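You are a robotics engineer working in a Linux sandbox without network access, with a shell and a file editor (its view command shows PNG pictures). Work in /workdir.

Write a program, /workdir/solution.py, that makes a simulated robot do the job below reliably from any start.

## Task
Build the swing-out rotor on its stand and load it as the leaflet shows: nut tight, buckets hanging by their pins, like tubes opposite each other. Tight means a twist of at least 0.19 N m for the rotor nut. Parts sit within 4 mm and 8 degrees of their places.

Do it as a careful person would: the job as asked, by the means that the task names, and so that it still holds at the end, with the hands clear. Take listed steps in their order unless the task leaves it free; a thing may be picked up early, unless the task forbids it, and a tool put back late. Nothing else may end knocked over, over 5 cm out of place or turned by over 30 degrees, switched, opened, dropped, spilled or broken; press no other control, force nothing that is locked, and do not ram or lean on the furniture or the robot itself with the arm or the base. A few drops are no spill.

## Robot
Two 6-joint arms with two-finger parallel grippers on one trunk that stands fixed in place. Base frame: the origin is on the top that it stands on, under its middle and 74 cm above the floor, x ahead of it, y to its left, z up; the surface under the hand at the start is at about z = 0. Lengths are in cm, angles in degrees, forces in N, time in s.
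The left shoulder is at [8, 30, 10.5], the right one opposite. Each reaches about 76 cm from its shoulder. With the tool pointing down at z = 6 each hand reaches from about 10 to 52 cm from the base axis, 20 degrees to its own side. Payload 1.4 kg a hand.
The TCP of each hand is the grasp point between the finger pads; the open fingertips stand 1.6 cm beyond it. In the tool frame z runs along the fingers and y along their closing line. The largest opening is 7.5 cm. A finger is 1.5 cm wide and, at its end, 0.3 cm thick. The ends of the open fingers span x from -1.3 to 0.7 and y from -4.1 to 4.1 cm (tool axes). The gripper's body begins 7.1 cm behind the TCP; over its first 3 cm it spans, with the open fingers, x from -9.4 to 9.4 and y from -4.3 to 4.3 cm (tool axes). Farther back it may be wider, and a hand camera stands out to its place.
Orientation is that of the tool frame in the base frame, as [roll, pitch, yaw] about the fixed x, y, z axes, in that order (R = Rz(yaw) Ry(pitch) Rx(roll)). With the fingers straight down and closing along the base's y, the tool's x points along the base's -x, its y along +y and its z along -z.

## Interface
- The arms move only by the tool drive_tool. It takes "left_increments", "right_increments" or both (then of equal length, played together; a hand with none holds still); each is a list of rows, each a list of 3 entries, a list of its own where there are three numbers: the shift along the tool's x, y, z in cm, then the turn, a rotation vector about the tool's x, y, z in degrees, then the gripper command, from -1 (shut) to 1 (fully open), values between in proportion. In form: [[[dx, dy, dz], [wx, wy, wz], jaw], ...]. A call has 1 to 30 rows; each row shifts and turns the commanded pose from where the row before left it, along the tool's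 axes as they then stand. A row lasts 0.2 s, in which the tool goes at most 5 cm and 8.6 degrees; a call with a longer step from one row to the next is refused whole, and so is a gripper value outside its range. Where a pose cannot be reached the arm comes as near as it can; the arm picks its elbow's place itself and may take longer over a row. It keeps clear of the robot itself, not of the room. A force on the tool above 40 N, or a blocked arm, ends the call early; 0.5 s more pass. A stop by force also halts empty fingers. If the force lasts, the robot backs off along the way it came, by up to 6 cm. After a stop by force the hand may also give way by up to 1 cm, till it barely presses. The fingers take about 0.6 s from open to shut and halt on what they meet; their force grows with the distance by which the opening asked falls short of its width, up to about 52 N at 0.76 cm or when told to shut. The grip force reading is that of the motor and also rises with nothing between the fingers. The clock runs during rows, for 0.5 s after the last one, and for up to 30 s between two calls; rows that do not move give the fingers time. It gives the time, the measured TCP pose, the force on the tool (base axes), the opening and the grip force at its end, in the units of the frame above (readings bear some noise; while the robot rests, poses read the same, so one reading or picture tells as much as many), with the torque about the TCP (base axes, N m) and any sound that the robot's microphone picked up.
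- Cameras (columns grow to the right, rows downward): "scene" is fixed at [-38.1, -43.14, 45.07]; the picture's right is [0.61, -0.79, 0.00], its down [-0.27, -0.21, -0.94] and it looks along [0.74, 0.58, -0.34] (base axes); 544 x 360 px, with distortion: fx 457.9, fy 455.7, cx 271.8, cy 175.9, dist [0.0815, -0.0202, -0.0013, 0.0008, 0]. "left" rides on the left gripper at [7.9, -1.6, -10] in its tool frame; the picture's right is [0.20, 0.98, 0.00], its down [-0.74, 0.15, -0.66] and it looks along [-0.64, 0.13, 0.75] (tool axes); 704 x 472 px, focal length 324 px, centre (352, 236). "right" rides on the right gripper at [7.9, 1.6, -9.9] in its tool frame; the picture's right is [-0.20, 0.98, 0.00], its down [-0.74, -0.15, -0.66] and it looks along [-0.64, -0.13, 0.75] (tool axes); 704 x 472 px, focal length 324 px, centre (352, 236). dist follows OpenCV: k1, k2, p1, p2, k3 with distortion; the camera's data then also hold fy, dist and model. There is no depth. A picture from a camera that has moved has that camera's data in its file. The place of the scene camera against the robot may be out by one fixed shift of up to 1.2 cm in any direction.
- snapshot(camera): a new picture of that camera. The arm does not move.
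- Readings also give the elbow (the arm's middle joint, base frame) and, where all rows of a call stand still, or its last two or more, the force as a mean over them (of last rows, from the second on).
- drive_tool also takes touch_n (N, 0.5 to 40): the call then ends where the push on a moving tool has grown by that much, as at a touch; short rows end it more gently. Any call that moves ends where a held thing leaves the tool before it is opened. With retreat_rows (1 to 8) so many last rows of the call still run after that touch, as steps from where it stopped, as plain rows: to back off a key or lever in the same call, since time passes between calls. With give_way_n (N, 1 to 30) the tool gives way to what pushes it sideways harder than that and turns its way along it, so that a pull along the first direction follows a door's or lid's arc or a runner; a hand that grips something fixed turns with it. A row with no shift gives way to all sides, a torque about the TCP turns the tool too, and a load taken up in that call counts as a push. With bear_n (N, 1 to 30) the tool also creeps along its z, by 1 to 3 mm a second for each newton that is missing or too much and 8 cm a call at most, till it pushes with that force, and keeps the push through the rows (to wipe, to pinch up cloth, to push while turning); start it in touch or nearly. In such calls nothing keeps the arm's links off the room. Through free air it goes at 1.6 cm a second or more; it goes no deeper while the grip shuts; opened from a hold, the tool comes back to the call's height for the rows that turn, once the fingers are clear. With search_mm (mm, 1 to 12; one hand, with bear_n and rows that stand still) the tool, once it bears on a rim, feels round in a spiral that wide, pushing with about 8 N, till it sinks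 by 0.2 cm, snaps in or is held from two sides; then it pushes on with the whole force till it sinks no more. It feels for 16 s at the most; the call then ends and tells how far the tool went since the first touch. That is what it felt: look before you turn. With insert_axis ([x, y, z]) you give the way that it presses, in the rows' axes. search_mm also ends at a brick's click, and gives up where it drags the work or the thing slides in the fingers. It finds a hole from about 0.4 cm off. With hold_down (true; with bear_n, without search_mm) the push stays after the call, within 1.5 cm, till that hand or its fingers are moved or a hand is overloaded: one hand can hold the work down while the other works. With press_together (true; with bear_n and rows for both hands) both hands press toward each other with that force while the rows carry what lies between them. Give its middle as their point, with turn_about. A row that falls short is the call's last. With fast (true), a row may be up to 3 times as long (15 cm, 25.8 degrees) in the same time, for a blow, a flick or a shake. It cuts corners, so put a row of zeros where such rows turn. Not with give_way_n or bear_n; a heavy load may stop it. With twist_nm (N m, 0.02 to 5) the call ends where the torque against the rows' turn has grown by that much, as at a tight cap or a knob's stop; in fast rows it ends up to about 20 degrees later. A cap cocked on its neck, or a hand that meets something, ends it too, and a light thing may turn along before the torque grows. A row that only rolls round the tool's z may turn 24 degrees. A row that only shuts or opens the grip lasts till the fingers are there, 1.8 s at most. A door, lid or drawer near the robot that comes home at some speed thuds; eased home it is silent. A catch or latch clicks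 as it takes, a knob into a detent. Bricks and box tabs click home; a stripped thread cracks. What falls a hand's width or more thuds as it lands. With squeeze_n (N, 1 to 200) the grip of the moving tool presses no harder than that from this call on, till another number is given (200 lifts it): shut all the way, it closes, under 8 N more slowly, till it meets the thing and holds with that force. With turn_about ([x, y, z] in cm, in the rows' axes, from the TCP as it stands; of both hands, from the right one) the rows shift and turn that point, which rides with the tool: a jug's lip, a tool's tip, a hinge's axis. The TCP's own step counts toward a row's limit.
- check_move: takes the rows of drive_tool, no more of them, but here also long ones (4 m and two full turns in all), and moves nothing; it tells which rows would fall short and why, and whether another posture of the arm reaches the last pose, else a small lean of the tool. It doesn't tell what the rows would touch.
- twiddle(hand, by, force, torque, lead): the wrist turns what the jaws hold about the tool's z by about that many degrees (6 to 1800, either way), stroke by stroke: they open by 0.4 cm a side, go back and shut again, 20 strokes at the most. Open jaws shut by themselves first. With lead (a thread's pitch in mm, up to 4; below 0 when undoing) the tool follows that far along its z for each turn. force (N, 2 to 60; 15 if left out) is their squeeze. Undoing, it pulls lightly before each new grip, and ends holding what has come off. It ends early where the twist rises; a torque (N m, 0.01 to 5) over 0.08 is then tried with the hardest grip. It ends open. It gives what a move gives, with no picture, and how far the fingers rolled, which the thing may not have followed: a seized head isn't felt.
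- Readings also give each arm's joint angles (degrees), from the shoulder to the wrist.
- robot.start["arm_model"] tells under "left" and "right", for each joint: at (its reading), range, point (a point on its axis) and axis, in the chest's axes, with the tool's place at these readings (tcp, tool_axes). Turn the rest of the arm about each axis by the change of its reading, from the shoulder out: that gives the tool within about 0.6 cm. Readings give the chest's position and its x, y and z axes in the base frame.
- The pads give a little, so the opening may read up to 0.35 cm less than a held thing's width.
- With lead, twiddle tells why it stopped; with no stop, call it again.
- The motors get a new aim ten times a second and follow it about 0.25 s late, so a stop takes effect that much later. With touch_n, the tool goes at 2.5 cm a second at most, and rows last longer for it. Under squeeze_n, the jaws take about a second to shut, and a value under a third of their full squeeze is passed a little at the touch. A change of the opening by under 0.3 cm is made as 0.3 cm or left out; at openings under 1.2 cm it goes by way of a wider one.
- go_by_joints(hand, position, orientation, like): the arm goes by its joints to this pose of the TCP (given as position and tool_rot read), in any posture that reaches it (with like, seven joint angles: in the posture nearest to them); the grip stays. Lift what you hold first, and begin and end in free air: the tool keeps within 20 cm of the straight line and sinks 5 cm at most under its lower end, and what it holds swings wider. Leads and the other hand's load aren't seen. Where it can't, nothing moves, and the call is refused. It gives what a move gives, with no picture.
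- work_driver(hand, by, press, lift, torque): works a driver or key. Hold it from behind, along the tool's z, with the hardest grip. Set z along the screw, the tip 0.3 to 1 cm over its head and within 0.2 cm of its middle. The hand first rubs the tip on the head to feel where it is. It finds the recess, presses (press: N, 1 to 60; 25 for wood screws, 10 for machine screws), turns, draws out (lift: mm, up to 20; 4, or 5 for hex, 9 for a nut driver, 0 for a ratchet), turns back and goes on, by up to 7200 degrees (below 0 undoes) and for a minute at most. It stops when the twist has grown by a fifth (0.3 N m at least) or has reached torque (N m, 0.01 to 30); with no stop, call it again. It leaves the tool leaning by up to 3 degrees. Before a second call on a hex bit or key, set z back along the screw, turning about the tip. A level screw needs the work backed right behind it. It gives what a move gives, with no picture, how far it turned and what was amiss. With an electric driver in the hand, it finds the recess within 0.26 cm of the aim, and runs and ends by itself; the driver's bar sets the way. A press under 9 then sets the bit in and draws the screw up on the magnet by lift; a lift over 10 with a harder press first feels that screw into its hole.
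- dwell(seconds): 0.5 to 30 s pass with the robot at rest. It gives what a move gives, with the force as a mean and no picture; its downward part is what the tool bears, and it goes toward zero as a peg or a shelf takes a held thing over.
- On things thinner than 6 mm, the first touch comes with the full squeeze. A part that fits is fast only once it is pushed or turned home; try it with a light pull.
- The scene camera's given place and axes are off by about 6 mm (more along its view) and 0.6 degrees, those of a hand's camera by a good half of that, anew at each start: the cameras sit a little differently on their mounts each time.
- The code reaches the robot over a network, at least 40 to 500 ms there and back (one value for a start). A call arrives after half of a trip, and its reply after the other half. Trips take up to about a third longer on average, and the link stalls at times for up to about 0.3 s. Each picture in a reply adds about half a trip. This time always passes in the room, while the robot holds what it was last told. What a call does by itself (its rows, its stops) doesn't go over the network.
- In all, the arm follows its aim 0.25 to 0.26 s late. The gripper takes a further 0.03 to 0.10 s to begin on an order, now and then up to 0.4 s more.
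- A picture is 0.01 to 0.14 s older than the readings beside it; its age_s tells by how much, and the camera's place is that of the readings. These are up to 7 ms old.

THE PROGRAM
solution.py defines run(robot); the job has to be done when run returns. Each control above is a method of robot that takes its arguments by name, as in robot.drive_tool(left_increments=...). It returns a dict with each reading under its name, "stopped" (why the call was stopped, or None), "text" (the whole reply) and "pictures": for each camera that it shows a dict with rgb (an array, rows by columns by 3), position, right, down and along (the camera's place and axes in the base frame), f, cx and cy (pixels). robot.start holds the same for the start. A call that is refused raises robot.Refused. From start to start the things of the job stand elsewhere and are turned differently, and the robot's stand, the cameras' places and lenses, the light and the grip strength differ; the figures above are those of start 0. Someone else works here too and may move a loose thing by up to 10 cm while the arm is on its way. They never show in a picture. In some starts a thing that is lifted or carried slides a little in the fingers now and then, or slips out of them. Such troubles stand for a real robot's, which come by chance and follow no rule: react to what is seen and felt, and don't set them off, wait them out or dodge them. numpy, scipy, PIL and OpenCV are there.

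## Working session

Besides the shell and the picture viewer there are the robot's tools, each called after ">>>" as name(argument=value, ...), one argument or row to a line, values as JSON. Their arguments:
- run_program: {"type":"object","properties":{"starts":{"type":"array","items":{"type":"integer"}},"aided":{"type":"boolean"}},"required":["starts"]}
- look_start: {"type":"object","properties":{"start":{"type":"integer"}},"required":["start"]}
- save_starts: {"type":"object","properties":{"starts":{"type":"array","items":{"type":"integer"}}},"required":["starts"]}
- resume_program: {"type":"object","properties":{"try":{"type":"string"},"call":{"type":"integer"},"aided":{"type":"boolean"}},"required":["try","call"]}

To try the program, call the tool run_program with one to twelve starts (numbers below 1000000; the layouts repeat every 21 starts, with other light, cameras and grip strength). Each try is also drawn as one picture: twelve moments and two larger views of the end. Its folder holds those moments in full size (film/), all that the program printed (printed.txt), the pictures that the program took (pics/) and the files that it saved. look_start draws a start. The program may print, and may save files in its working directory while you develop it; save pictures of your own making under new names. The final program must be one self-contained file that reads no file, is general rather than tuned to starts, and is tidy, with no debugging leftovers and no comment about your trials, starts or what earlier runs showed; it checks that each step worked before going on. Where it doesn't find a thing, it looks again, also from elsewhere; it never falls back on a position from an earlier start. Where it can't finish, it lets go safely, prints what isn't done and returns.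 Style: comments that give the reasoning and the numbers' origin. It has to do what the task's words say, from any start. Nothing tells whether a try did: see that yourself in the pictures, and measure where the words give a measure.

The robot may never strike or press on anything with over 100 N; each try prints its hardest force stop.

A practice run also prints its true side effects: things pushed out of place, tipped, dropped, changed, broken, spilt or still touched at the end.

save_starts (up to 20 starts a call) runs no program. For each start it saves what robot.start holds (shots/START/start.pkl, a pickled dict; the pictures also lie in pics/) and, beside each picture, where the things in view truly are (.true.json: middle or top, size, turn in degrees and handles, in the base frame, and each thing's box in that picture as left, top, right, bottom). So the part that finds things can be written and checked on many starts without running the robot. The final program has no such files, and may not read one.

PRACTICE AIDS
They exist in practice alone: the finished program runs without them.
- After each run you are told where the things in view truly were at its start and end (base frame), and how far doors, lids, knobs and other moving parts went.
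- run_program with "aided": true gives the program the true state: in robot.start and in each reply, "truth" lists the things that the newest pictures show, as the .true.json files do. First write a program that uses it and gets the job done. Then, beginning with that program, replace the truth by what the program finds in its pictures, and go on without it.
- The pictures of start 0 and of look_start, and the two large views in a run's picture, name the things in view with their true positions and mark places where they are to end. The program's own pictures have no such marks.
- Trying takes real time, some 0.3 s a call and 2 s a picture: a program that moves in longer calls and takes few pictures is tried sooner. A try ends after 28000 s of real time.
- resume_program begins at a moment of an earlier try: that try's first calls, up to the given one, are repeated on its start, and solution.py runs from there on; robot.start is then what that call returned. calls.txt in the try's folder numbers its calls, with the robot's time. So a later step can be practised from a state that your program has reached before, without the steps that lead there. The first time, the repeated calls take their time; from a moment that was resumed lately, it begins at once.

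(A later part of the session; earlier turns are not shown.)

```bash
cd /workdir && cat src/f_map.py src/i_look.py
```

```text
# ---------------------------------------------------------------------------- the map

# A fit counts if half of its edges are found and its chi-square against the map is not too high.
LEAST_QUALITY, MOST_SURPRISE = 0.5, 45


def spread(shift, turn):
    """A covariance from standard deviations of the shift and the turn (each one or three)."""
    return np.diag(np.r_[np.broadcast_to(shift, 3), np.broadcast_to(turn, 3)] ** 2.0)


class Hand:
    """Where a hand truly is, given what its motors read."""

    # Standard deviations of the errors: the six joints' zeros, the sag of three joints at 30 cm
    # of overhang, the arm's foot, the tool, and a rest that holds only near the last picture.
    ERRORS = np.r_[0.6, 0.6, 0.6, 2.4, 2.0, 2.4, [0.35] * 3, 2.0, 2.0, 1.0, 0.4, 0.9, 0.3,
                   [0.15] * 3, [0.5] * 3, [0.08] * 3, [0.2] * 3]

    def __init__(self, start, side):
        self.side, self.linkage = side, Linkage(start, side)
        self.read = self.anchor = self.home = self.pose_in(start)
        self.eye = Eye(start["pictures"][side], self.read)
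        self.errors = np.zeros(len(self.ERRORS))
        self.slot = None

    def pose_in(self, reply):
        axes = Rotation.from_euler("xyz", reply[self.side + "_tool_rot"], degrees=True)
        return pose(reply[self.side + "_position"], axes.as_matrix())

    def nearness(self, reads):
        """From 1 at the posture of the last picture to 0 far from it."""
        apart = (norm(reads[..., :3, 3] - self.anchor[:3, 3])
                 + 0.3 * norm(rotvec(reads @ inv(self.anchor))))
        return np.exp(-apart / 25)

    def effects(self, reads):
        """For each reading, the step about the TCP that each of the errors makes."""
        _, points, axes = self.linkage.solve(reads)
        tcp = reads[:, None, :3, 3]
        joints = np.concatenate([np.radians(np.cross(axes, tcp - points)), axes], 2)
        overhang = (np.cross(axes[:, 1:4], tcp - points[:, 1:4]) @ EZ)[..., None] / 30
        joints = np.concatenate([joints, joints[:, 1:4] * overhang], 1).transpose(0, 2, 1)
        return np.concatenate([joints, lever(tcp[:, 0] - self.linkage.base), in_axes(reads),
                               self.nearness(reads)[:, None, None] * np.eye(6)], 2)

    def true(self, read=None):
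        read = self.read if read is None else read
        return nudged(read, self.effects(read[None])[0] @ self.errors, read[:3, 3])

    def to_read(self, tools, rounds=3):
        """What the motors will read when the tool truly has these poses."""
        reads = tools
        for _ in range(rounds):
            steps = self.effects(reads) @ self.errors
            reads = pose(tools[:, :3, 3] - steps[:, :3], rot(-steps[:, 3:]) @ tools[:, :3, :3])
        return reads


class Thing:
    """A part in the map. Its pose is given in its parent: a hand, another thing, or the room."""

    def __init__(self, shape, local, slot):
        self.shape, self.local, self.slot, self.parent = shape, local, slot, None
        self.turn_known = shape.period == 0 or shape in (ROTOR, LEAFLET)
        self.merit = 0.0  # rises with each picture that shows it, falls with each that should
        self.seat = None  # where it was put, once that is done
        self.failed = []  # the hands and tool poses with which it gave trouble

    @property
    def frame(self):
        if self.parent is None:
            return self.local
        return (self.parent.true() if isinstance(self.parent, Hand) else self.parent.frame) @ self.local

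    @property
    def place(self):
        return self.frame[:3, 3]


def standing(shape, shift):
    """How well the pose of a part that stands free is known; tubes lean in their rack."""
    lean = 1.5 if shape in TUBES else 0.1
    return spread((shift, shift, 0.08 if shape in TUBES else 0.02), (lean, lean, 4 * shift))


class Map:
    """One Kalman filter over the hands' errors and the things' poses (each in its own axes)."""

    def __init__(self, hands):
        self.hands, self.things = hands, []
        self.cover = np.zeros((0, 0))
        for hand in hands:
            hand.slot, hand.errors = self.allot(np.diag(hand.ERRORS ** 2)), 0 * hand.ERRORS
        for hand in hands:  # at the start pose they turn the tool, but hardly shift the TCP
            rows = np.zeros((6, len(self.cover)))
            rows[:, hand.slot] = hand.effects(hand.home[None])[0]
            self.update(rows, np.diag([1, 1, 1, 0, 0, 0]) / 0.35 ** 2, np.zeros(6))

    def allot(self, covariance):
        slot = slice(len(self.cover), len(self.cover) + len(covariance))
        self.cover = np.pad(self.cover, (0, len(covariance)))
        self.cover[slot, slot] = covariance
        return slot

    def add(self, shape, frame, covariance):
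        self.things.append(Thing(shape, frame, self.allot(covariance)))
        return self.things[-1]

    def of(self, *shapes):
        return [thing for thing in self.things if thing.shape in shapes]

    def put(self, thing, parent, local, covariance):
        """Gives a thing a new pose, and forgets what was known of the old one."""
        thing.parent, thing.local = parent, local
        self.cover[thing.slot] = self.cover[:, thing.slot] = 0
        self.cover[thing.slot, thing.slot] = covariance

    def loosen(self, thing, covariance):
        self.cover[thing.slot, thing.slot] += covariance

    def rows(self, node, pivot):
        """The step about the pivot that each unknown makes a hand or a thing take."""
        rows = np.zeros((6, len(self.cover)))
        while isinstance(node, Thing):
            frame = node.frame
            rows[:, node.slot] = lever(pivot - frame[:3, 3]) @ in_axes(frame)
            node = node.parent
        if node:
            rows[:, node.slot] = lever(pivot - node.true()[:3, 3]) @ node.effects(node.read[None])[0]
        return rows

    def doubt(self, thing, other, pivot):
        """The covariance of a thing's pose against a hand's or another thing's."""
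        rows = self.rows(thing, pivot) - self.rows(other, pivot)
        return rows @ self.cover @ rows.T

    def update(self, rows, info, pull):
        gain = self.cover @ rows.T @ inv(np.eye(6) + info @ rows @ self.cover @ rows.T)
        change = gain @ pull
        self.cover -= gain @ info @ rows @ self.cover
        self.cover = (self.cover + self.cover.T) / 2
        for hand in self.hands:
            hand.errors = hand.errors + change[hand.slot]
        for thing in self.things:
            step = change[thing.slot]
            thing.local = thing.local @ pose(step[:3], rot(step[3:]))

    def begin(self, picture):
        """Takes the hand to a picture's posture, where its passing error is partly a new one."""
        hand = picture.hand
        hand.read = picture.read
        kept = min(hand.nearness(hand.read), 0.97)
        rest = np.arange(hand.slot.stop - 6, hand.slot.stop)
        hand.errors[-6:] *= kept
        self.cover[rest] *= kept
        self.cover[:, rest] *= kept
        self.cover[rest, rest] += (1 - kept ** 2) * hand.ERRORS[-6:] ** 2
        hand.anchor = hand.read
        picture.camera = hand.true() @ hand.eye.mount
        picture.mask_hand()
        picture.expose()

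    def in_front(self, picture, shape, frame, but=None):
        """The things that may hide part of a shape at this pose."""
        eye = picture.camera[:3, 3]

        def cone(shape, frame):
            way = carry(frame, shape.height / 2 * EZ) - eye
            size = math.hypot(shape.radius + 1, shape.height / 2)
            return unit(way), math.asin(min(size / norm(way), 1))

        way, width = cone(shape, frame)
        others = [(thing.shape, thing.frame) for thing in self.things if thing is not but]
        return [other for other in others for other_way, other_width in [cone(*other)]
                if math.acos(np.clip(way @ other_way, -1, 1)) < width + other_width]

    def try_fit(self, picture, shape, frame, doubt, keyed, but=None):
        """Fits a shape. Returns the fit, softened by its systematic errors, and its surprise."""
        way = carry(frame, shape.middle) - picture.camera[:3, 3]
        # Outlines look up to 0.15 pixels too wide or narrow, and sizes are known to 0.3 per cent.
        size = 1.3 if shape in TUBES else shape.radius + shape.height / 3
        scale = 0.003 + 0.15 * norm(way) / picture.focal / size
        bias = spread(0.006 + 0.0005 * norm(way), 25 * scale) * (30 if shape is LEAFLET else 1)
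        bias[:3, :3] += np.outer(way, way) * scale ** 2
        fit = picture.fit(shape, frame, doubt + bias, self.in_front(picture, shape, frame, but), keyed)
        if fit is None:
            return None, 0
        soften = inv(np.eye(6) + fit.info @ bias)
        return (fit._replace(info=soften @ fit.info, pull=soften @ fit.pull),
                fit.step @ inv(doubt + bias) @ fit.step)

    def measure(self, picture, thing, slack=None, most_surprise=MOST_SURPRISE):
        """Looks for a thing where the map has it: True, False, or None if it is out of view.

        With slack, the thing may have moved by that much since it was seen last.
        """
        shape, hand = thing.shape, picture.hand
        pivot = carry(thing.frame, shape.middle)
        rows = self.rows(thing, pivot) - self.rows(hand, pivot)
        doubt = rows @ self.cover @ rows.T
        if slack is not None:
            doubt = doubt + rows[:, thing.slot] @ slack @ rows[:, thing.slot].T
        fit, surprise = self.try_fit(picture, shape, thing.frame, doubt, thing.turn_known, thing)
        self.note(picture, thing, fit, surprise)
        if fit is None or (fit.share < 0.25 and fit.count < 50):
            return None
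        if fit.quality < LEAST_QUALITY or surprise > most_surprise:
            return False if fit.share > 0.5 else None
        if slack is not None:
            self.loosen(thing, slack)
        self.update(rows, fit.info, fit.pull)
        picture.camera = hand.true() @ hand.eye.mount
        return True

    def note(self, *args):
        pass

    def turn(self, picture, thing):
        """Finds the turn of the stand's shaft or of a bucket's pins afresh, from near by."""
        near = norm(thing.place - picture.camera[:3, 3]) < (24 if thing.turn_known else 33)
        if thing.shape not in (STAND, BUCKET) or not near:
            return False
        others = self.in_front(picture, thing.shape, thing.frame, thing)
        turn = picture.find_turn(thing.shape, thing.frame, others)
        if turn is None:
            return False
        twist = upright((0, 0, 0), wrap(turn, thing.shape.period))
        if thing.turn_known and abs(yaw_of(twist)) < 4:
            return True
        change = np.eye(len(self.cover))
        change[thing.slot, thing.slot] = in_axes(twist).T
        self.cover = change @ self.cover @ change.T
        self.loosen(thing, spread(0, (0, 0, 3)))
        thing.local, thing.turn_known = thing.local @ twist, True
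        for child in self.things:
            if child.parent is thing:
                child.local = inv(twist) @ child.local
        return bool(self.measure(picture, thing))

    def in_view(self, picture, farthest):
        """The things ahead of the camera, those that look largest first."""
        found = []
        for thing in self.things:
            middle = carry(thing.frame, thing.shape.middle)
            distance = norm(middle - picture.camera[:3, 3])
            rim = picture.focal * thing.shape.radius / distance
            off_centre = abs(picture.project(middle) - picture.centre)
            if thing.shape.colour and distance < farthest and all(off_centre < picture.size / 2 + rim):
                found.append((-rim * (thing.shape is not LEAFLET), len(found), thing))
        return [thing for *_, thing in sorted(found)]

    def discover(self, picture, shape, near=None):
        """Adds the parts of one kind that stand in view and are not in the map yet."""
        eye = picture.camera[:3, 3]
        spots = TABLE_GRID + TUBE_FOOT * (shape in TUBES) * EZ
        spots = spots[norm(spots - eye) < 30 + 9 * shape.radius + 3 * shape.height]
        if near is not None:
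            spots = spots[norm(spots - near) < 16]
        spots = spots[(abs(picture.project(spots + shape.middle) - picture.centre)
                       < picture.size / 2).all(1)]
        core = ring(2.9, 1.2, 6) if shape is ROTOR else shape.inside[::len(shape.inside) // 5]
        tint = pick_pixels(picture.colour(shape), picture.project(spots[:, None] + core), beyond=0)
        spots = spots[(tint > 0.5).mean(1) > (0.8 if shape is ROTOR else 0.4)]
        if shape is ROTOR:  # it is costly to try in all turns, so leave out wide pale areas
            around = picture.project(spots[:, None] + ring(9.2, 0, 12))
            spots = spots[(pick_pixels(picture.colour(shape), around) > 0.5).mean(1) < 0.4]
        if not len(spots):
            return []
        away = np.degrees(np.arctan2(*(spots - eye).T[1::-1]))
        yaws = np.arange(0, 90, 6.0)[:, None] + 0 * away if shape is ROTOR else away[None]
        frames = pose(spots, rot(yaws.reshape(-1, 1) * EZ).reshape(*yaws.shape, 3, 3))
        frames = frames.reshape(-1, 4, 4)
        matches = np.nan_to_num(picture.colour_match(shape, frames))
        rows = self.rows(picture.hand, eye)
        camera_doubt = rows @ self.cover @ rows.T
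        matches[self.taken(shape, frames[:, :3, 3])] = 0
        found = []
        for _ in range(shape.count + 5):
            if matches.max() < 0.4:
                break
            frame = frames[matches.argmax()].copy()
            close = norm(frames[:, :3, 3] - frame[:3, 3]) < max(2, shape.radius)
            frame[:3, 3] = frames[close & (matches > matches.max() - 0.04), :3, 3].mean(0)
            matches[close] = 0
            pivot = carry(frame, shape.middle)
            doubt = (lever(shape.middle) @ standing(shape, 0.6) @ lever(shape.middle).T
                     + lever(pivot - eye) @ camera_doubt @ lever(pivot - eye).T)
            fit, surprise = self.try_fit(picture, shape, frame, doubt, shape is ROTOR)
            if fit is None:
                continue
            fitted = nudged(frame, fit.step, pivot)
            match = picture.colour_match(shape, fitted[None])[0]
            self.note(picture, (shape, frame, match), fit, surprise)
            if (fit.share > 0.5 and fit.quality > LEAST_QUALITY and fit.quality + match > 1.25
                    and surprise < MOST_SURPRISE / 2 and not self.taken(shape, fitted[:3, 3])):
                thing = self.add(shape, frame, standing(shape, 5))
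                rows = self.rows(thing, pivot) - self.rows(picture.hand, pivot)
                self.update(rows, fit.info, fit.pull)
                picture.camera = picture.hand.true() @ picture.hand.eye.mount
                thing.merit = fit.quality * match
                found.append(thing)
        return found

    def taken(self, shape, places):
        """Whether a part at these places would stand where the map has another."""
        taken = np.zeros(places.shape[:-1], bool)
        for thing in self.things:
            if thing.shape is LEAFLET:
                taken |= (abs(carry(inv(thing.frame), places)[..., :2]) < (21, 9.6)).all(-1)
            elif thing.shape is not RACK and thing.parent is None:
                room = 0.75 * (min(thing.shape.radius, 6) + min(shape.radius, 6))
                taken |= norm(places[..., :2] - thing.place[:2]) < room
        return taken

    @staticmethod
    def from_above(pictures, shape):
        """For each spot of the table, from -1 to 1, how often it has the shape's colour."""
        votes, voters = np.zeros((2, len(TABLE_GRID)))
        for picture in pictures:
            tint = pick_pixels(picture.colour(shape), picture.project(TABLE_GRID),
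                               cv2.INTER_NEAREST, beyond=math.nan)
            votes += np.nan_to_num(2 * tint - 1)
            voters += np.isfinite(tint)
        return np.float32(votes / (voters + 0.2)).reshape(len(TABLE_X), -1)

    def find_leaflet(self, pictures):
        """Finds the leaflet's lower edge, where paper meets table in the view from above."""
        paper = self.from_above(pictures, LEAFLET)
        around = np.moveaxis(np.mgrid[-27:27.1:0.5, -27:27.1:0.5], 0, -1)
        best = 0.0, None
        for yaw in np.arange(-180, 0, 2.0):  # it faces the robot's side of the table
            x, y = np.moveaxis(around @ rot(yaw * EZ)[:2, :2], -1, 0)
            on = (abs(x) < 21) & (y > -9.65) & (y < -7)
            off = (abs(x) < 24) & (y > -12) & (y < -7) & ~on
            on, off = (cv2.filter2D(paper, -1, np.float32(strip / strip.sum()),
                                    borderType=cv2.BORDER_CONSTANT) for strip in (on, off))
            merit = np.maximum(on, 0) * np.maximum(-off, 0)
            if merit.max() > best[0]:
                best = merit.max(), upright(TABLE_GRID[merit.argmax()], yaw)
        self.note(None, ("leaflet", *best), None, 0)
        if best[0] > 0.15:
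            self.add(LEAFLET, best[1], spread((1.5, 0.7, 0.02), (0.5, 0.1, 2)))
# ---------------------------------------------------------------------------- looking

# Postures for looking round, as Planner.posture() gives them for the left arm. On the near ring
# the fingertips stay over the tallest parts (12.5 cm) and well short of the leaflet.
NEAR_RING, FAR_RING = (17, 16.5, 0, 4), (27, 21, 0, 14)
NEAR_BEARINGS = {"left": (-15, -50, -85, 20, 60, 105), "right": (0, -45, -90, -20, 45)}
FAR_BEARINGS = {"left": (75, 42, 12, -18, -50), "right": (10, -22, -55)}
SLIPPED, BUMPED = spread(0.4, 6), spread((0.5, 0.5, 0.02), (0.1, 0.1, 6))


class Lookout:
    """Keeps the map up to date, and moves the arms through it."""

    def __init__(self, robot):
        self.robot = robot
        self.arms = [Arm(robot, side) for side in ("left", "right")]
        self.world = self.table = None
        self.planner = Planner()
        self.last_seen = {}

    def snapshot(self, arm):
        return Picture(self.robot.snapshot(camera=arm.side)["pictures"][arm.side], arm)

    def survey(self):
        """Looks round with both hands, learns their errors and maps the table."""
        pictures = []
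        for arm in self.arms:  # nothing is known yet, so straight up and in, then along the ring
            arm.begin()
            here = self.planner.posture(arm, arm.read)
            way = [here, (here[0], here[1], 16, here[3], 8), (here[0], 24, 19, 0, 12)]
            for k, posture in enumerate([*((b, *NEAR_RING) for b in NEAR_BEARINGS[arm.side]), PARKED]):
                way.append(mirrored(arm, posture))
                legs = [self.planner.leg(*np.array(pair)) for pair in zip(way, way[1:])]
                arm.follow(self.planner.tools_at(arm, np.vstack(legs)), OPEN if k < 3 else 0.0)
                way = way[-1:]
                pictures.append(self.snapshot(arm))
                if k < 3:
                    arm.eye.calibrate(pictures[-1])
            arm.parked = True
        self.map_from(pictures)
        for arm in self.arms:
            for bearing in FAR_BEARINGS[arm.side]:
                goal = self.planner.tools_at(arm, [mirrored(arm, (bearing, *FAR_RING))])
                if self.planner.room(arm, goal, 0.0)[0] > 3:
                    self.move(arm, goal[0])
                    pictures.append(self.snapshot(arm))
        self.map_from(pictures)

    def map_from(self, pictures):
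        """Makes the map afresh from these pictures."""
        world = self.world = self.planner.world = Map(self.arms)
        postures = [arm.read for arm in self.arms]
        for arm in self.arms:
            own = [picture for picture in pictures if picture.hand is arm]
            for picture in own:
                picture.mask_hand()
            tints = sorted((picture.greenest() for picture in own), key=sum)
            arm.eye.table_tint = np.median(tints[:len(tints) * 2 // 3], 0)
        # The first round learns the hands' errors from the parts that can't be mistaken.
        for shapes in ((STAND, SLEEVE, BUCKET), PARTS, ()):
            if shapes is PARTS:
                world.things.clear()
                world.find_leaflet(pictures)
            for thing in world.things:
                thing.merit = 0.0
            for picture in pictures:
                world.begin(picture)
                for thing in world.in_view(picture, 75):
                    seen = world.measure(picture, thing)
                    thing.merit += 0 if seen is None else 1 if seen else -0.7
                    if seen and not shapes:
                        world.turn(picture, thing)
                for shape in shapes:
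                    world.discover(picture, shape)
                picture.colours.clear()
            for shape in PARTS:
                ranked = sorted(world.of(shape), key=lambda thing: -thing.merit)
                for rank, thing in enumerate(ranked):
                    if thing.merit <= 0 or rank >= shape.count + bool(shapes):
                        world.things.remove(thing)
        self.place_rack()
        self.table = world.from_above(pictures, TABLE)
        for arm, read in zip(self.arms, postures):
            arm.read = read

    def place_rack(self):
        """The rack is not looked for: its tubes stand in a row along its middle."""
        tubes = [tube for tube in self.world.of(*TUBES) if tube.parent is None]
        if len(tubes) == 4:
            places = np.array([tube.place * (1, 1, 0) for tube in tubes])
            row = np.linalg.svd(places - places.mean(0))[2][0]
            frame = upright(places.mean(0), math.degrees(math.atan2(row[1], row[0])))
            rack = self.world.of(RACK) or [self.world.add(RACK, frame, spread(0, 0))]
            rack[0].local = frame

    def lose(self, thing):
        self.last_seen[thing.shape] = thing.place
        self.world.things.remove(thing)

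    def missing(self):
        return [shape for shape in PARTS if len(self.world.of(shape)) < shape.count]

    def look(self, arm, *wanted):
        """Takes a picture and measures all in it. Tells for each wanted thing if it was seen."""
        world, picture = self.world, self.snapshot(arm)
        world.begin(picture)
        seen = {}
        for thing in world.in_view(picture, 45):
            if thing in wanted or thing.parent is None or (thing.shape is ROTOR and thing.seat):
                seen[thing] = world.measure(picture, thing, most_surprise=20)
        for thing, was_seen in seen.items():
            if not was_seen and (thing in wanted or was_seen is False):
                seen[thing] = world.measure(picture, thing, SLIPPED if thing.parent else BUMPED)
            if seen[thing] and not thing.seat:
                world.turn(picture, thing)
            if thing.parent is None and thing.shape in PARTS and seen[thing] is not None:
                thing.merit = 1.0 if seen[thing] else min(thing.merit, 1) - 0.6 - (thing in wanted)
                if thing.merit < 0 and thing.shape is not STAND:
                    self.lose(thing)
        for shape in self.missing():
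            world.discover(picture, shape)
        self.picture = picture
        return [seen.get(thing) for thing in wanted]

    def move(self, arm, goal, opening=None):
        """Takes an arm to a pose by a free way, once the other one is out of the way."""
        for other in self.arms:
            if other is not arm:
                self.park(other)
        self.travel(arm, goal, opening)

    def travel(self, arm, goal, opening=None):
        gap = arm.gap if opening is None else max(arm.gap, opening)
        arm.follow(self.planner.route(arm, goal, gap), opening)

    def park(self, arm):
        if not arm.parked:
            self.travel(arm, self.planner.parking(arm))
            arm.parked = True

    def viewpoints(self):
        """Arms and tool poses to look from, over all that stands."""
        found = []
        for arm in self.arms:
            tools = self.planner.tools_at(arm, [
                mirrored(arm, (bearing, out, height, yaw, pitch))
                for bearing in range(-105, 121, 15) for yaw in (-75, -35, 0, 35, 75)
                for out, height, pitch in ((16, 16.5, 5), (26, 17, 6), (27, 22, 18), (37, 19, 22),
                                           (47, 19, 36))])
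            tools = tools[self.planner.leeway(arm, tools) > 2]
            found += [(arm, tool) for tool in tools[self.planner.room(arm, tools, 0.0) > 1.5]]
        return found

    def search(self, shapes):
        """Looks for missing parts, each time from where most of the likely places are in view."""
        if not set(shapes) & set(self.missing()):
            return
        spots = TABLE_GRID[(TABLE_GRID % 2 == 0).all(1) & (self.table.ravel() > -0.9)]
        chance = 0.02 + sum(np.exp(-(norm(spots - self.last_seen[shape] * (1, 1, 0)) / 14) ** 2)
                            for shape in shapes if shape in self.last_seen)
        chance = chance * np.where(norm(spots - (25, 15, 0)) < 52, 1, 0.1)
        views, clear = self.viewpoints(), []
        for arm, tool in views:  # the camera sees 47 by 36 degrees to a side; its hand hides the top
            x, y, z = carry(inv(tool @ arm.eye.mount), spots).T
            clear.append((abs(x) < 0.95 * z) & (y > -0.62 * z) & (y < 0.6 * z)
                         & ((y < -0.1 * z) | (abs(x) > 0.4 * z)) & (z < 42))
        clear = np.array(clear, np.float32)
        for _ in range(18):
            best = (clear @ chance).argmax()
            chance, clear[best] = chance * (1 - 0.75 * clear[best]), 0
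            try:
                self.move(*views[best], 0.0)
            except NoWay:
                continue
            self.look(views[best][0])
            if not set(shapes) & set(self.missing()):
                return
```

```bash
cd /workdir && cat src/c_picture.py src/e_kin.py tools/foot.py tools/res.sh tools/last.sh tools/build.py
```

```text
# ---------------------------------------------------------------------------- pictures

PIXEL_NOISE = 0.4  # of one edge sample; generous, as neighbours err alike
Fit = collections.namedtuple("Fit", "step info pull quality share count")


def camera_pose(data):
    axes = np.array([data["right"], data["down"], data["along"]]).T
    return pose(data["position"], Rotation.from_matrix(axes).as_matrix())


def pick_pixels(image, pixels, interpolation=cv2.INTER_LINEAR, beyond=None):
    """The image's values at pixels of any array shape."""
    flat = np.clip(pixels, -9, 9000).astype(np.float32).reshape(-1, 2)
    grid = np.resize(flat, (len(flat) // 512 + 1, 512, 2))  # remap() takes no long rows
    border = cv2.BORDER_REPLICATE if beyond is None else cv2.BORDER_CONSTANT
    values = cv2.remap(image, grid, None, interpolation, None, border, beyond or 0)
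    return values.reshape(-1, *image.shape[2:])[:len(flat)].reshape(pixels.shape[:-1]
                                                                    + image.shape[2:])


class Picture:
    """A hand camera's picture, with the means to measure parts in it."""

    def __init__(self, data, hand):
        self.hand, self.eye, self.gap = hand, hand.eye, hand.gap
        self.focal, self.centre = data["f"], np.array([data["cx"], data["cy"]]) - 0.5
        self.read = camera_pose(data) @ inv(self.eye.given_mount)
        self.camera = None  # its true pose, as the map has it
        rgb = np.asarray(data["rgb"], np.float32)
        if np.any(data.get("dist", 0)):
            lens = np.array([[self.focal, 0, self.centre[0]], [0, self.focal, self.centre[1]], EZ])
            rgb = cv2.undistort(rgb, lens, np.array(data["dist"], float))
        self.size = np.array(rgb.shape[1::-1])
        # The root evens out the grain between dark and bright parts.
        self.image = cv2.GaussianBlur(np.sqrt(rgb * 255), (0, 0), 0.7)
        smooth = cv2.GaussianBlur(self.image, (0, 0), 1.0)
        slopes = np.stack([cv2.Sobel(smooth, -1, k, 1 - k, scale=1 / 8) for k in (1, 0)], -1)
        strongest = (slopes ** 2).sum(-1).argmax(-1)
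        self.slope = np.take_along_axis(slopes, strongest[..., None, None], 2)[:, :, 0]
        self.grain = max(1.5, 4 * float(np.median(norm(self.slope[::4, ::4]))))
        light = np.log(cv2.GaussianBlur(rgb, (0, 0), 1.2) + 4)
        self.tone = np.dstack([light[..., 0] - light[..., 1], light[..., 2] - light[..., 1],
                               light[..., 1]])
        self.table_tone = None
        self.colours = {}
        self.mask = None

    def project(self, points, camera=None):
        camera = self.camera if camera is None else camera
        local = (points - camera[:3, 3]) @ camera[:3, :3]
        return local[..., :2] / np.maximum(local[..., 2:], 0.05) * self.focal + self.centre

    def mask_hand(self):
        """Marks the pixels that the hand itself covers."""
        mask = np.zeros(self.size[::-1], np.uint8)
        solids = [s for solid in FINGER_SOLIDS for s in on_fingers(solid, self.gap)]
        for solid in [*solids, list(itertools.product((-9, 0.3), (-4.4, 4.4), (-7.2, -10.5)))]:
            pixels = np.clip(self.project(np.array(solid), self.eye.mount), -4000, 4000)
            cv2.fillConvexPoly(mask, cv2.convexHull(pixels.round().astype(np.int32)), 1)
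        self.mask = cv2.dilate(mask, np.ones((9, 9), np.uint8))
        self.mask[:3] = self.mask[-3:] = self.mask[:, :3] = self.mask[:, -3:] = 1

    def shows(self, pixels):
        return pick_pixels(self.mask, pixels, cv2.INTER_NEAREST, beyond=1) == 0

    def greenest(self):
        """The tint of the greener of the bright pixels: the table's, if it is in view."""
        tones = self.tone[::6, ::6][self.mask[::6, ::6] == 0]
        tones = tones[tones[:, 2] > np.percentile(tones[:, 2], 90) - 0.45]
        green = tones[:, 0] + tones[:, 1]
        return np.median(tones[green <= np.percentile(green, 15) + 0.04, :2], 0)

    def expose(self):
        """A camera's colour cast stays, while its exposure changes from picture to picture."""
        tones = self.tone[::6, ::6][self.mask[::6, ::6] == 0]
        table = norm(tones[:, :2] - self.eye.table_tint) < 0.025
        light = np.median(tones[table, 2]) if table.mean() > 0.03 else np.percentile(tones[:, 2], 70)
        self.table_tone = np.r_[self.eye.table_tint, light]

    def colour(self, shape):
        """From 0 to 1, how much each pixel has the shape's colour; NaN where the hand is."""
        if shape not in self.colours:
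            low, high = np.array(shape.colour, np.float32).T
            tone = self.tone - self.table_tone.astype(np.float32)
            within = np.minimum(tone - low, high - tone) / np.float32([0.02, 0.02, 0.1])
            within = np.minimum(np.minimum(within[..., 0], within[..., 1]), within[..., 2])
            self.colours[shape] = np.where(self.mask, np.nan, np.clip(within + 0.5, 0, 1))
        return self.colours[shape]

    def colour_match(self, shape, frames):
        """For each pose: how much more of its colour is inside the outline than around it."""
        means = []
        for probes in (shape.inside, shape.outside):
            values = pick_pixels(self.colour(shape), self.project(carry(frames, probes)),
                                 cv2.INTER_NEAREST, beyond=math.nan)
            shown = np.isfinite(values).sum(-1)
            means.append(np.nansum(values, -1) / np.maximum(shown, 1))
            means[-1] = np.where(shown > 0.45 * len(probes), means[-1], np.nan)
        return means[0] - means[1]

    def outline(self, shape, frame, others=(), keyed=True, masked=True):
        """The edge samples in view, some 3 pixels apart, and their share of an unhidden part's."""
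        eye = self.camera[:3, 3]
        own_eye = carry(inv(frame), eye)
        stride = 3 * norm(own_eye - shape.middle) / self.focal / shape.spacing
        edges = shape.edges(own_eye)
        edges = edges[np.unique(np.arange(0, len(edges), max(stride, 1)).astype(int))]
        edges = edges[~shape.hides(edges[:, :3], own_eye, -0.025) & (edges[:, 6] <= keyed)]
        points = carry(frame, edges[:, :3])
        seen = self.shows(self.project(points)) if masked else np.ones(len(points), bool)
        for other, other_frame in others:
            back = inv(other_frame)
            seen[seen] = ~other.hides(carry(back, points[seen]), carry(back, eye), 0.06)
        return edges[seen], seen.sum() / max(len(seen), 1)

    def outermost(self, shape, edges, frame):
        """Which edge samples have the background on one side."""
        eye = carry(inv(frame), self.camera[:3, 3])
        way = edges[:, :3] - eye
        aside = 1.5 * norm(way)[:, None] / self.focal * unit(np.cross(way, edges[:, 3:6]))
        return ~(shape.hides(eye + 3 * (way + aside), eye, 0)
                 & shape.hides(eye + 3 * (way - aside), eye, 0))

    def linearise(self, edges, frame, pivot):
        """Pixels and normals of edge samples, and how a step of the part moves them across."""
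        points = carry(frame, edges[:, :3])
        pixels = self.project(points)
        along = unit(self.project(points + 0.01 * edges[:, 3:6] @ frame[:3, :3].T) - pixels)
        normals = along[:, ::-1] * (-1, 1)
        depth = np.maximum((points - self.camera[:3, 3]) @ self.camera[:3, 2], 1)
        push = np.c_[self.focal * normals, -(normals * (pixels - self.centre)).sum(1)]
        push = push @ self.camera[:3, :3].T / depth[:, None]
        return pixels, normals, np.c_[push, np.radians(np.cross(points - pivot, push))]

    def find_edges(self, pixels, normals, reach):
        """Offset along the normal and strength of the edge that best matches each sample."""
        offsets = np.arange(-reach - 1, reach + 1.01, 0.5)
        line = pixels[:, None] + offsets[:, None] * normals[:, None]
        aside = 1.2 * normals[:, None, ::-1] * (-1, 1)
        profile = pick_pixels(self.image, np.array([line - aside, line, line + aside]),
                              cv2.INTER_CUBIC).mean(0)
        slope = np.sqrt(((profile[:, 2:] - profile[:, :-2]) ** 2).mean(2))
        before, here, after, offsets = slope[:, :-2], slope[:, 1:-1], slope[:, 2:], offsets[2:-2]
        here_is_peak = (here >= before) & (here > after) & (here > self.grain)
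        merit = here_is_peak * np.sqrt(here) * np.exp(-0.5 * (offsets / (0.6 * reach)) ** 2)
        exact = offsets + 0.25 * (before - after) / np.minimum(before - 2 * here + after, -1e-6)
        best = np.arange(len(pixels)), merit.argmax(1)
        return exact[best] * here_is_peak[best], here[best] * here_is_peak[best]

    def best_shift(self, pixels, normals, reach):
        """The shift in the picture that lays the samples on the most edges."""
        steps = np.arange(-reach, reach + 1, 2.0)
        shifts = np.stack(np.meshgrid(steps, steps), -1).reshape(-1, 2)
        few = slice(None, None, len(pixels) // 150 + 1)
        slopes = pick_pixels(self.slope, pixels[few] + shifts[:, None])
        across = abs((slopes * normals[few]).sum(-1))
        lengthwise = abs((slopes * normals[few, ::-1] * (-1, 1)).sum(-1))
        merit = np.clip(across - lengthwise, 0, 3 * self.grain).mean(1)
        return shifts[(merit * np.exp(-0.15 * (norm(shifts) / reach) ** 2)).argmax()]

    def fit(self, shape, frame, spread, others=(), keyed=True, masked=True):
        """Fits a shape to the edges, from a pose whose error has the covariance `spread`.

        The result's step, about the shape's middle, leads to the fitted pose; info and pull are
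        the normal equations of the picture alone. None means that too little is in view.
        """
        pivot = carry(frame, shape.middle)
        prior, step = inv(spread + 1e-6 * np.eye(6)), np.zeros(6)
        for stage, reach in enumerate((0, 6, 4, 3, 2, 2)):
            now = nudged(frame, step, pivot)
            if stage in (0, 1, 3):
                edges, share = self.outline(shape, now, others, keyed, masked)
                if len(edges) < 16:
                    return None
                # Inner edges are faint and would catch on the outline while the pose is rough.
                outer = self.outermost(shape, edges, now)
                if stage < 3 and outer.mean() > 0.25 and shape is not ROTOR:
                    edges = edges[outer]
            pixels, normals, moves = self.linearise(edges, now, pivot + step[:3])
            if reach:
                offsets, strength = self.find_edges(pixels, normals, reach)
            else:
                doubt = math.sqrt(np.percentile(((moves @ spread) * moves).sum(1), 90))
                if doubt < 1.5:
                    continue
                offsets = normals @ self.best_shift(pixels, normals, min(3 * doubt // 2 * 2, 50))
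                strength = np.full(len(edges), 0.3 * self.grain)
            offsets = offsets + moves @ step
            for _ in range(4):  # reweighted least squares, so that stray edges lose their say
                miss = offsets - moves @ step
                weight = np.minimum(strength / (4 * self.grain), 1) / PIXEL_NOISE ** 2
                weight = weight / (1 + (miss / (0.25 * reach)) ** 2) if reach else weight
                info, pull = (moves.T * weight) @ moves, (moves.T * weight) @ offsets
                step = np.linalg.solve(info + prior, pull)
        quality = np.average((strength > 0) & (abs(offsets - moves @ step) < 0.8), weights=1 + outer)
        return Fit(step, info, pull, quality, share, len(edges))

    def find_turn(self, shape, frame, others):
        """The turn at which the pins or the square shaft match; None where it is not clear."""
        turns = np.arange(0, shape.period, 2.5)
        merits = np.zeros(len(turns))
        for k, turn in enumerate(turns):
            turned = frame @ upright((0, 0, 0), turn)
            edges = self.outline(shape, turned, others)[0]
            edges = edges[edges[:, 6] > 0]
            if len(edges):
                offsets, strength = self.find_edges(*self.linearise(edges, turned, EZ)[:2], 2)
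                merits[k] = np.sum(np.minimum(strength / (3 * self.grain), 1)
                                   * np.exp(-(offsets / 0.9) ** 2) - 0.25)
        best = merits.argmax()
        rival = merits[abs(wrap(turns - turns[best], shape.period)) > 14].max()
        return turns[best] if merits[best] > max(3, 1.4 * rival + 1) else None


class Eye:
    """A hand camera's place on its gripper, which the open fingers' outline tells."""

    # The mounts are off by some 3 mm and 0.3 degrees.
    SPREAD = np.diag([0.35, 0.35, 0.35, 0.35, 0.35, 0.35]) ** 2

    def __init__(self, data, tool):
        self.given_mount = self.mount = inv(tool) @ camera_pose(data)
        self.info, self.pull = inv(self.SPREAD), np.zeros(6)
        self.table_tint = None

    def calibrate(self, picture):
        picture.camera = self.given_mount
        shift = lever(-self.given_mount[:3, 3])
        fit = picture.fit(FINGERS, np.eye(4), shift @ self.SPREAD @ shift.T, masked=False)
        if fit and fit.quality > 0.5:
            self.info, self.pull = self.info + shift.T @ fit.info @ shift, self.pull + shift.T @ fit.pull
            step = shift @ np.linalg.solve(self.info, self.pull)
            self.mount = inv(nudged(np.eye(4), step, np.zeros(3))) @ self.given_mount


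# The part of the table where the job's things may stand, in steps of 0.5 cm.
TABLE_X, TABLE_Y = np.arange(-12, 85, 0.5), np.arange(-58, 80, 0.5)
TABLE_GRID = np.stack(np.meshgrid(TABLE_X, TABLE_Y, [0.0], indexing="ij"), -1).reshape(-1, 3)

class Linkage:
    """An arm's geometry, from the robot's own arm model."""

    def __init__(self, start, side):
        model = start["arm_model"][side]
        real = [0, 1, 3, 4, 5, 6]  # the third of the seven joints is a dummy
        point = np.array(model["point"])[real] + start["chest position"]
        axis = np.array(model["axis"])[real]
        reach = np.linalg.lstsq(np.c_[axis[4], -axis[5]], point[5] - point[4], rcond=None)[0][0]
        wrist = point[4] + reach * axis[4]  # where the last two axes meet
        tcp = np.array(model["tcp"]) + start["chest position"]
        tool_axes = np.array(model["tool_axes"])
        self.base = np.r_[point[0, :2], point[1, 2]]
        self.shoulder_out = norm(point[1] - self.base)
        self.upper, self.fore, self.neck = norm(np.diff([*point[1:4], wrist], axis=0))
        self.wrist_in_tool = tool_axes @ (wrist - tcp)
        self.zero, self.sign = np.zeros(6), np.ones(6)
        angles, _, axes = self.solve(pose(tcp, tool_axes.T)[None])
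        self.sign = np.sign((axes[0] * axis).sum(1))
        self.zero = np.array(model["at"])[real] - self.sign * angles[0]
        self.range = np.array(model["range"])[real]

    def solve(self, tools):
        """For each tool pose, elbow up: joint angles, a point on each joint's axis, the axes."""
        along = tools[:, :3, 2]
        wrist = carry(tools, [self.wrist_in_tool])[:, 0]
        swing = np.degrees(np.arctan2(*(wrist - self.base).T[1::-1]))
        out, side = heading(swing), heading(swing + 90)
        lean = (along * side).sum(1)
        neck = unit(along - lean[:, None] * side)
        shoulder, knuckle = self.base + self.shoulder_out * out, wrist - self.neck * neck
        span = norm(knuckle - shoulder)

        def from_vertical(v):
            return np.arctan2((v * out).sum(1), v[:, 2]) % (2 * math.pi)

        def corner(a, b, opposite):
            return np.arccos(np.clip((a * a + b * b - opposite * opposite) / (2 * a * b), -1, 1))

        lift = from_vertical(knuckle - shoulder) - corner(self.upper, span, self.fore)
        bend = math.pi - corner(self.upper, self.fore, span)
        elbow = shoulder + self.upper * (np.sin(lift)[:, None] * out + np.cos(lift)[:, None] * EZ)
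        cross = np.cross(neck, side)
        roll = np.arctan2((np.cross(-cross, tools[:, :3, 0]) * along).sum(1),
                          -(cross * tools[:, :3, 0]).sum(1))
        angles = np.degrees([np.radians(swing), lift, bend, from_vertical(neck) - lift - bend,
                             np.arcsin(np.clip(lean, -1, 1)), roll]).T
        points = np.stack([self.base + 0 * out, shoulder, elbow, knuckle, wrist, wrist], 1)
        axes = np.stack([EZ + 0 * out, side, side, side, cross, along], 1)
        return self.zero + self.sign * wrap(angles), points, axes

    def leeway(self, tools):
        """Degrees left to the nearest joint limit or to a straight elbow, and the joints' places."""
        angles, points, _ = self.solve(tools)
        left = np.minimum(angles - self.range[:, 0], self.range[:, 1] - angles).min(1)
        bend = self.sign[2] * (angles[:, 2] - self.zero[2])
        # Near a straight elbow 4 degrees of bend give as little room as 1 does elsewhere.
        return np.minimum(left, (bend - 12) / 4), points


import glob,pickle,time,traceback,functools
DEV=dict(stop=None)
NAME={'rotor stand':'stand','swing bucket':'bucket','tube sleeve':'sleeve','thick washer':'washer','rotor nut':'nut'}
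np.set_printoptions(suppress=True,linewidth=200,precision=2)
_f=open('dev.txt','a');N=dict(calls=0,pics=0,depth=0,t=0)
def L(*a): print('%4d'%N['calls'],' '*N['depth'],*a,file=_f,flush=True)
def _d(x):
    if isinstance(x,Arm): return x.side[0].upper()
    if isinstance(x,Thing): return '%s%s'%(x.shape.name,x.place.round(1))
    if isinstance(x,Seat): return 'seat(%s %s)'%(x.parent.shape.name if x.parent else 'table',x.frame[:3,3].round(1))
    if isinstance(x,Shape): return x.name
    if isinstance(x,np.ndarray): return str(x[:3,3].round(1)) if x.shape==(4,4) else str(x.round(2)) if x.size<8 else '..'
    if isinstance(x,(list,tuple)): return '('+','.join(map(_d,x))+')' if len(x)<7 else '..'
    return '%.2f'%x if isinstance(x,float) else str(x)
def trace(cls,name,post=None):
    f=getattr(cls,name,None)
    if f is None: return
    def g(self,*a,**k):
        N['depth']+=1;t=time.process_time()
        try: r=f(self,*a,**k)
        except Trouble as e: N['depth']-=1;L(name,*map(_d,a),'!!',e);raise
        N['depth']-=1;L(name,*(map(_d,a) if name not in('sight','lower','insert','bring') else ()),'->',_d(r) if r is not None else '',post(self,*a) if post else '',*(['%.1fs'%(time.process_time()-t)] if time.process_time()-t>2 else []));return r
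    setattr(cls,name,g)
def _post(self,arm,*a): return 'posture %s'%Planner.posture(arm,arm.true()).round(0)
for n in 'plan inspect insert let_go survey tighten stroke_for recover search fit_one check'.split(): trace(Job,n)
trace(Job,'pick',lambda s,arm,*a:'gap %.2f %s'%(arm.gap,_post(s,arm)));trace(Job,'bring',_post)
def _rel(s,arm,seat,*a):
    m=step_between(seat.frame,arm.load.frame,arm.load.place);return 'rel %s tilt %.1f twist %.1f F %s'%(m[:3].round(2),tilt_of(arm.load.frame),wrap(m[5],arm.load.shape.period or 1e-3),arm.reply[arm.side+'_contact_force'])
for n in 'sight lower'.split(): trace(Job,n,_rel)
_arr,_run=Arm.arrive,Arm.run;TR=[]
def arun(self,*a,**k): _run(self,*a,**k);TR.append(self.true())
def arrive(self,goal,pivot,*a,**k):
    TR.clear()
    try: _arr(self,goal,pivot,*a,**k)
    finally: L('arrive z%.1f'%pivot[2],*[(10*step_between(t,goal,pivot)[:3]).round(1) for t in TR],'rot %.1f'%norm(step_between(TR[-1],goal,pivot)[3:]) if TR else '')
Arm.arrive,Arm.run=arrive,arun
_wig=Job.wiggle
def wig(self,arm,seat,*a): L('before wiggle h %.2f aim-read %.2f'%(self.height_over(arm,seat),arm.aim[2,3]-arm.read[2,3]),arm.reply[arm.side+'_contact_force']);return _wig(self,arm,seat,*a)
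Job.wiggle=wig
NOTES=[]
def _note(self,p,t,fit,su):
    if isinstance(t,Thing) and fit is not None: NOTES.append((t,fit,su))
Map.note=_note
_look=Lookout.look
def look(self,arm,*wanted):
    NOTES.clear();before=set(self.world.things);r=_look(self,arm,*wanted)
    out=['%s q%.2f s%.2f x%.0f'%(t.shape.name[:3],f.quality,f.share,su) for t,f,su in NOTES if t in wanted or f.share>0.5 and(f.quality<0.5 or su>20)]
    ch=['%s%s'%('+' if t not in before else '-',_d(t)) for t in before^set(self.world.things)]
    L('look#%d'%(N['pics']-1),arm.side[0],r,' | '.join(out),*ch)
    p=self.picture;pickle.dump(dict(camera=p.camera,f=p.focal,mount=arm.eye.mount,gap=p.gap,things=[(t.shape.name,t.frame,t.turn_known,t in wanted) for t in self.world.things],truth=N.get('truth')),open('look%03d.pkl'%(N['pics']-1),'wb'))
    return r
Lookout.look=look
_play=Arm.play
def play(self,*a,**k):
    r=_play(self,*a,**k)
    if r: L('STOP',r,self.reply[self.side+'_ft_torque'],self.reply[self.side+'_contact_force'],'gap',self.gap)
    return r
Arm.play=play
class Proxy:
    def __init__(s,robot): s.r=robot;s.start=robot.start;s.Refused=robot.Refused;s.log=[];s.survey=True
    def __getattr__(s,n):
        f=getattr(s.r,n)
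        def g(**k):
            r=f(**k);N['calls']+=1
            for k2 in r:
                if 'sound' in k2 or 'hear' in k2: L('SOUND',k2,r[k2])
            if n=='snapshot':
                N['truth']=r.get('truth');cv2.imwrite('p%03d.png'%N['pics'],r['pictures'][k['camera']]['rgb'][...,::-1]);N['pics']+=1
                if s.survey: r['cam']=k['camera'];r['gap']=[a for a in s.job.arms if a.side==k['camera']][0].gap;s.log.append(r)
            return r
        return g
def save_state(job):
    for a in job.arms: a.robot=None
    robot,job.robot,pic=job.robot,None,job.__dict__.pop('picture',None)
    class P(pickle.Pickler):
        def persistent_id(s,o): return ('S',o.name) if isinstance(o,Shape) else ('C',o.__name__) if isinstance(o,type) and globals().get(o.__name__) is o else None
    P(open('state%04d.pkl'%N['calls'],'wb')).dump(job)
    job.robot=robot;job.picture=pic
    for a in job.arms: a.robot=robot
def load_state(path,robot):
    class U(pickle.Unpickler):
        def persistent_load(s,k): return globals()[k[1]] if k[0]=='C' else [v for v in globals().values() if isinstance(v,Shape) and v.name==k[1]][0]
    job=U(open(path,'rb')).load();job.robot=robot;N['calls']=int(path[-8:-4])
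    for a in job.arms: a.robot=robot
    for t in job.world.things: t.__dict__.setdefault('failed',[])
    return job
_fit=Job.fit_one
def fit_one(self,*a):
    save_state(self);L('=== state saved',_d(a));return _fit(self,*a)
Job.fit_one=fit_one
_survey=Job.survey
def survey(self):
    try: _survey(self)
    finally:
        if self.robot.survey: pickle.dump((self.robot.start,self.robot.log),open('log.pkl','wb'));self.robot.survey=False;self.robot.log=[]
    L(' '.join('%s/%.0f'%(_d(t),t.merit)+('y%.0f'%yaw_of(t.frame) if t.shape.period and t.turn_known else '') for t in self.world.things),[s.name for s in self.missing()])
    L([a.errors[:6].round(1) for a in self.arms])
Job.survey=survey
_screw=Job.tighten
def tighten(self,*a):
    save_state(self);L('=== state saved before tighten');return _screw(self,*a)
Job.tighten=tighten
trace(Job,'nut_height',lambda s,arm,n:'')
def main(robot):
    robot.job=Job(robot);robot.job.build()
def resumed(path,robot):
    job=robot.job=load_state(glob.glob('/workdir/runs/'+path.split('/')[0]+'*')[0]+'/state%04d.pkl'%int(path.split('/')[1]),robot);robot.survey=False;return job
def go_on(job):
    job.work()
def run(robot):
    try: main(Proxy(robot))
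    except (Exception,SystemExit) as e:
        L(traceback.format_exc()[-600:] if not isinstance(e,Trouble) else e);print('EXC',repr(e))
    L('cpu %.0f'%time.process_time(),'pics',N['pics'])
#!/bin/bash
# res.sh RUN CALL [most troubles]: build a program that goes on from a saved state
cd /workdir; cat > /tmp/exp.py <<X
MOST_TROUBLES=${3:-0}
def main(robot): go_on(resumed('$1/$2',robot))
X
python3 tools/build.py tools/foot.py /tmp/exp.py
#!/bin/bash
cd /workdir; d=$(ls -d runs/* | tail -1); echo $d; cut -c1-${W:-200} $d/dev.txt | grep -v -e 'search (' -e '=== state' -e 'fit_one.*->' -e 'insert ->' | tail -n ${1:-90}
import glob,sys,os
def source(dev=False):
    return '\n\n\n'.join(open(f).read().strip('\n') for f in sorted(glob.glob('/workdir/src/[a-y]_*.py')))+'\n'
if __name__=='__main__':
    s=source()
    for extra in sys.argv[1:]: s+='\n\n'+open(extra).read()
    compile(s,'solution.py','exec');open('/workdir/solution.py','w').write(s);print(len(s.splitlines()),'lines')
```

```bash
cd /workdir && cat > /tmp/exp.py <<'X'
MOST_TROUBLES=1
X
python3 tools/build.py tools/foot.py /tmp/exp.py
```

```text
2024 lines
```

>>> run_program(
  starts=[0],
  aided=true,
)

```text
start 0: the program ran to its end; ended at 1349 s after 517 calls; force stops 0; side effects: ro nut is still touched; picture: runs/021_start0/film.png
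truly, at the start (base frame, cm): rotor stand middle [35.1, 18.9, 6.3], turned -13.0 degrees; collar middle [33.8, 2.3, 0.6], turned -135.0 degrees; rotor middle [20.4, 39.6, 1.3], turned 86.0 degrees; thick washer middle [24.2, 21.9, 0.4], turned -73.0 degrees; swing bucket middle [12.7, 56.7, 4.0], turned -167.0 degrees; tube sleeve middle [38.7, 30.3, 4.3], turned 139.0 degrees; yellow tube middle [46.4, -3.7, 6.6], turned -101.0 degrees; swing bucket middle [20.7, 61.7, 4.0], turned -8.0 degrees; tube sleeve middle [18.0, 9.5, 4.3], turned -111.0 degrees; red tube middle [43.9, -16.7, 6.6], turned -101.0 degrees; swing bucket middle [41.5, 46.6, 4.0], turned -25.0 degrees; tube sleeve middle [35.3, -22.6, 4.3], turned -45.0 degrees; yellow tube middle [45.6, -8.1, 6.6], turned -101.0 degrees; swing bucket middle [42.6, 37.1, 4.0], turned 100.0 degrees; tube sleeve middle [14.9, -14.1, 4.3], turned -22.0 degrees; red tube middle [44.8, -12.4, 6.6], turned -101.0 degrees
truly, at the end (base frame, cm): rotor stand middle [32.4, 23.2, 6.3], turned -62.0 degrees; rotor middle [32.4, 23.2, 9.1], turned -63.0 degrees; thick washer middle [32.4, 23.2, 10.8], turned 9.0 degrees; swing bucket middle [12.7, 56.7, 4.0], turned -167.0 degrees; tube sleeve middle [39.0, 30.4, 4.4], turned 139.0 degrees; yellow tube middle [46.4, -3.7, 6.6], turned -101.0 degrees; swing bucket middle [20.7, 61.7, 4.0], turned -8.0 degrees; tube sleeve middle [18.0, 9.5, 4.3], turned -111.0 degrees; swing bucket middle [41.5, 46.6, 4.0], turned -25.0 degrees; yellow tube middle [45.6, -8.1, 6.6], turned -101.0 degrees; swing bucket middle [42.6, 37.1, 4.0], turned 100.0 degrees; tube sleeve middle [14.9, -14.1, 4.3], turned -22.0 degrees; rotor nut middle [32.4, 23.2, 12.1], turned 37.0 degrees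; leaflet middle [62.1, 24.0, 13.3], turned -96.0 degrees; tube holder middle [45.2, -10.2, 3.5], turned -101.0 degrees
the arm does not get down to the washer
the nut does not get tight
the left arm fell short
EXC Trouble('the left arm fell short')
```

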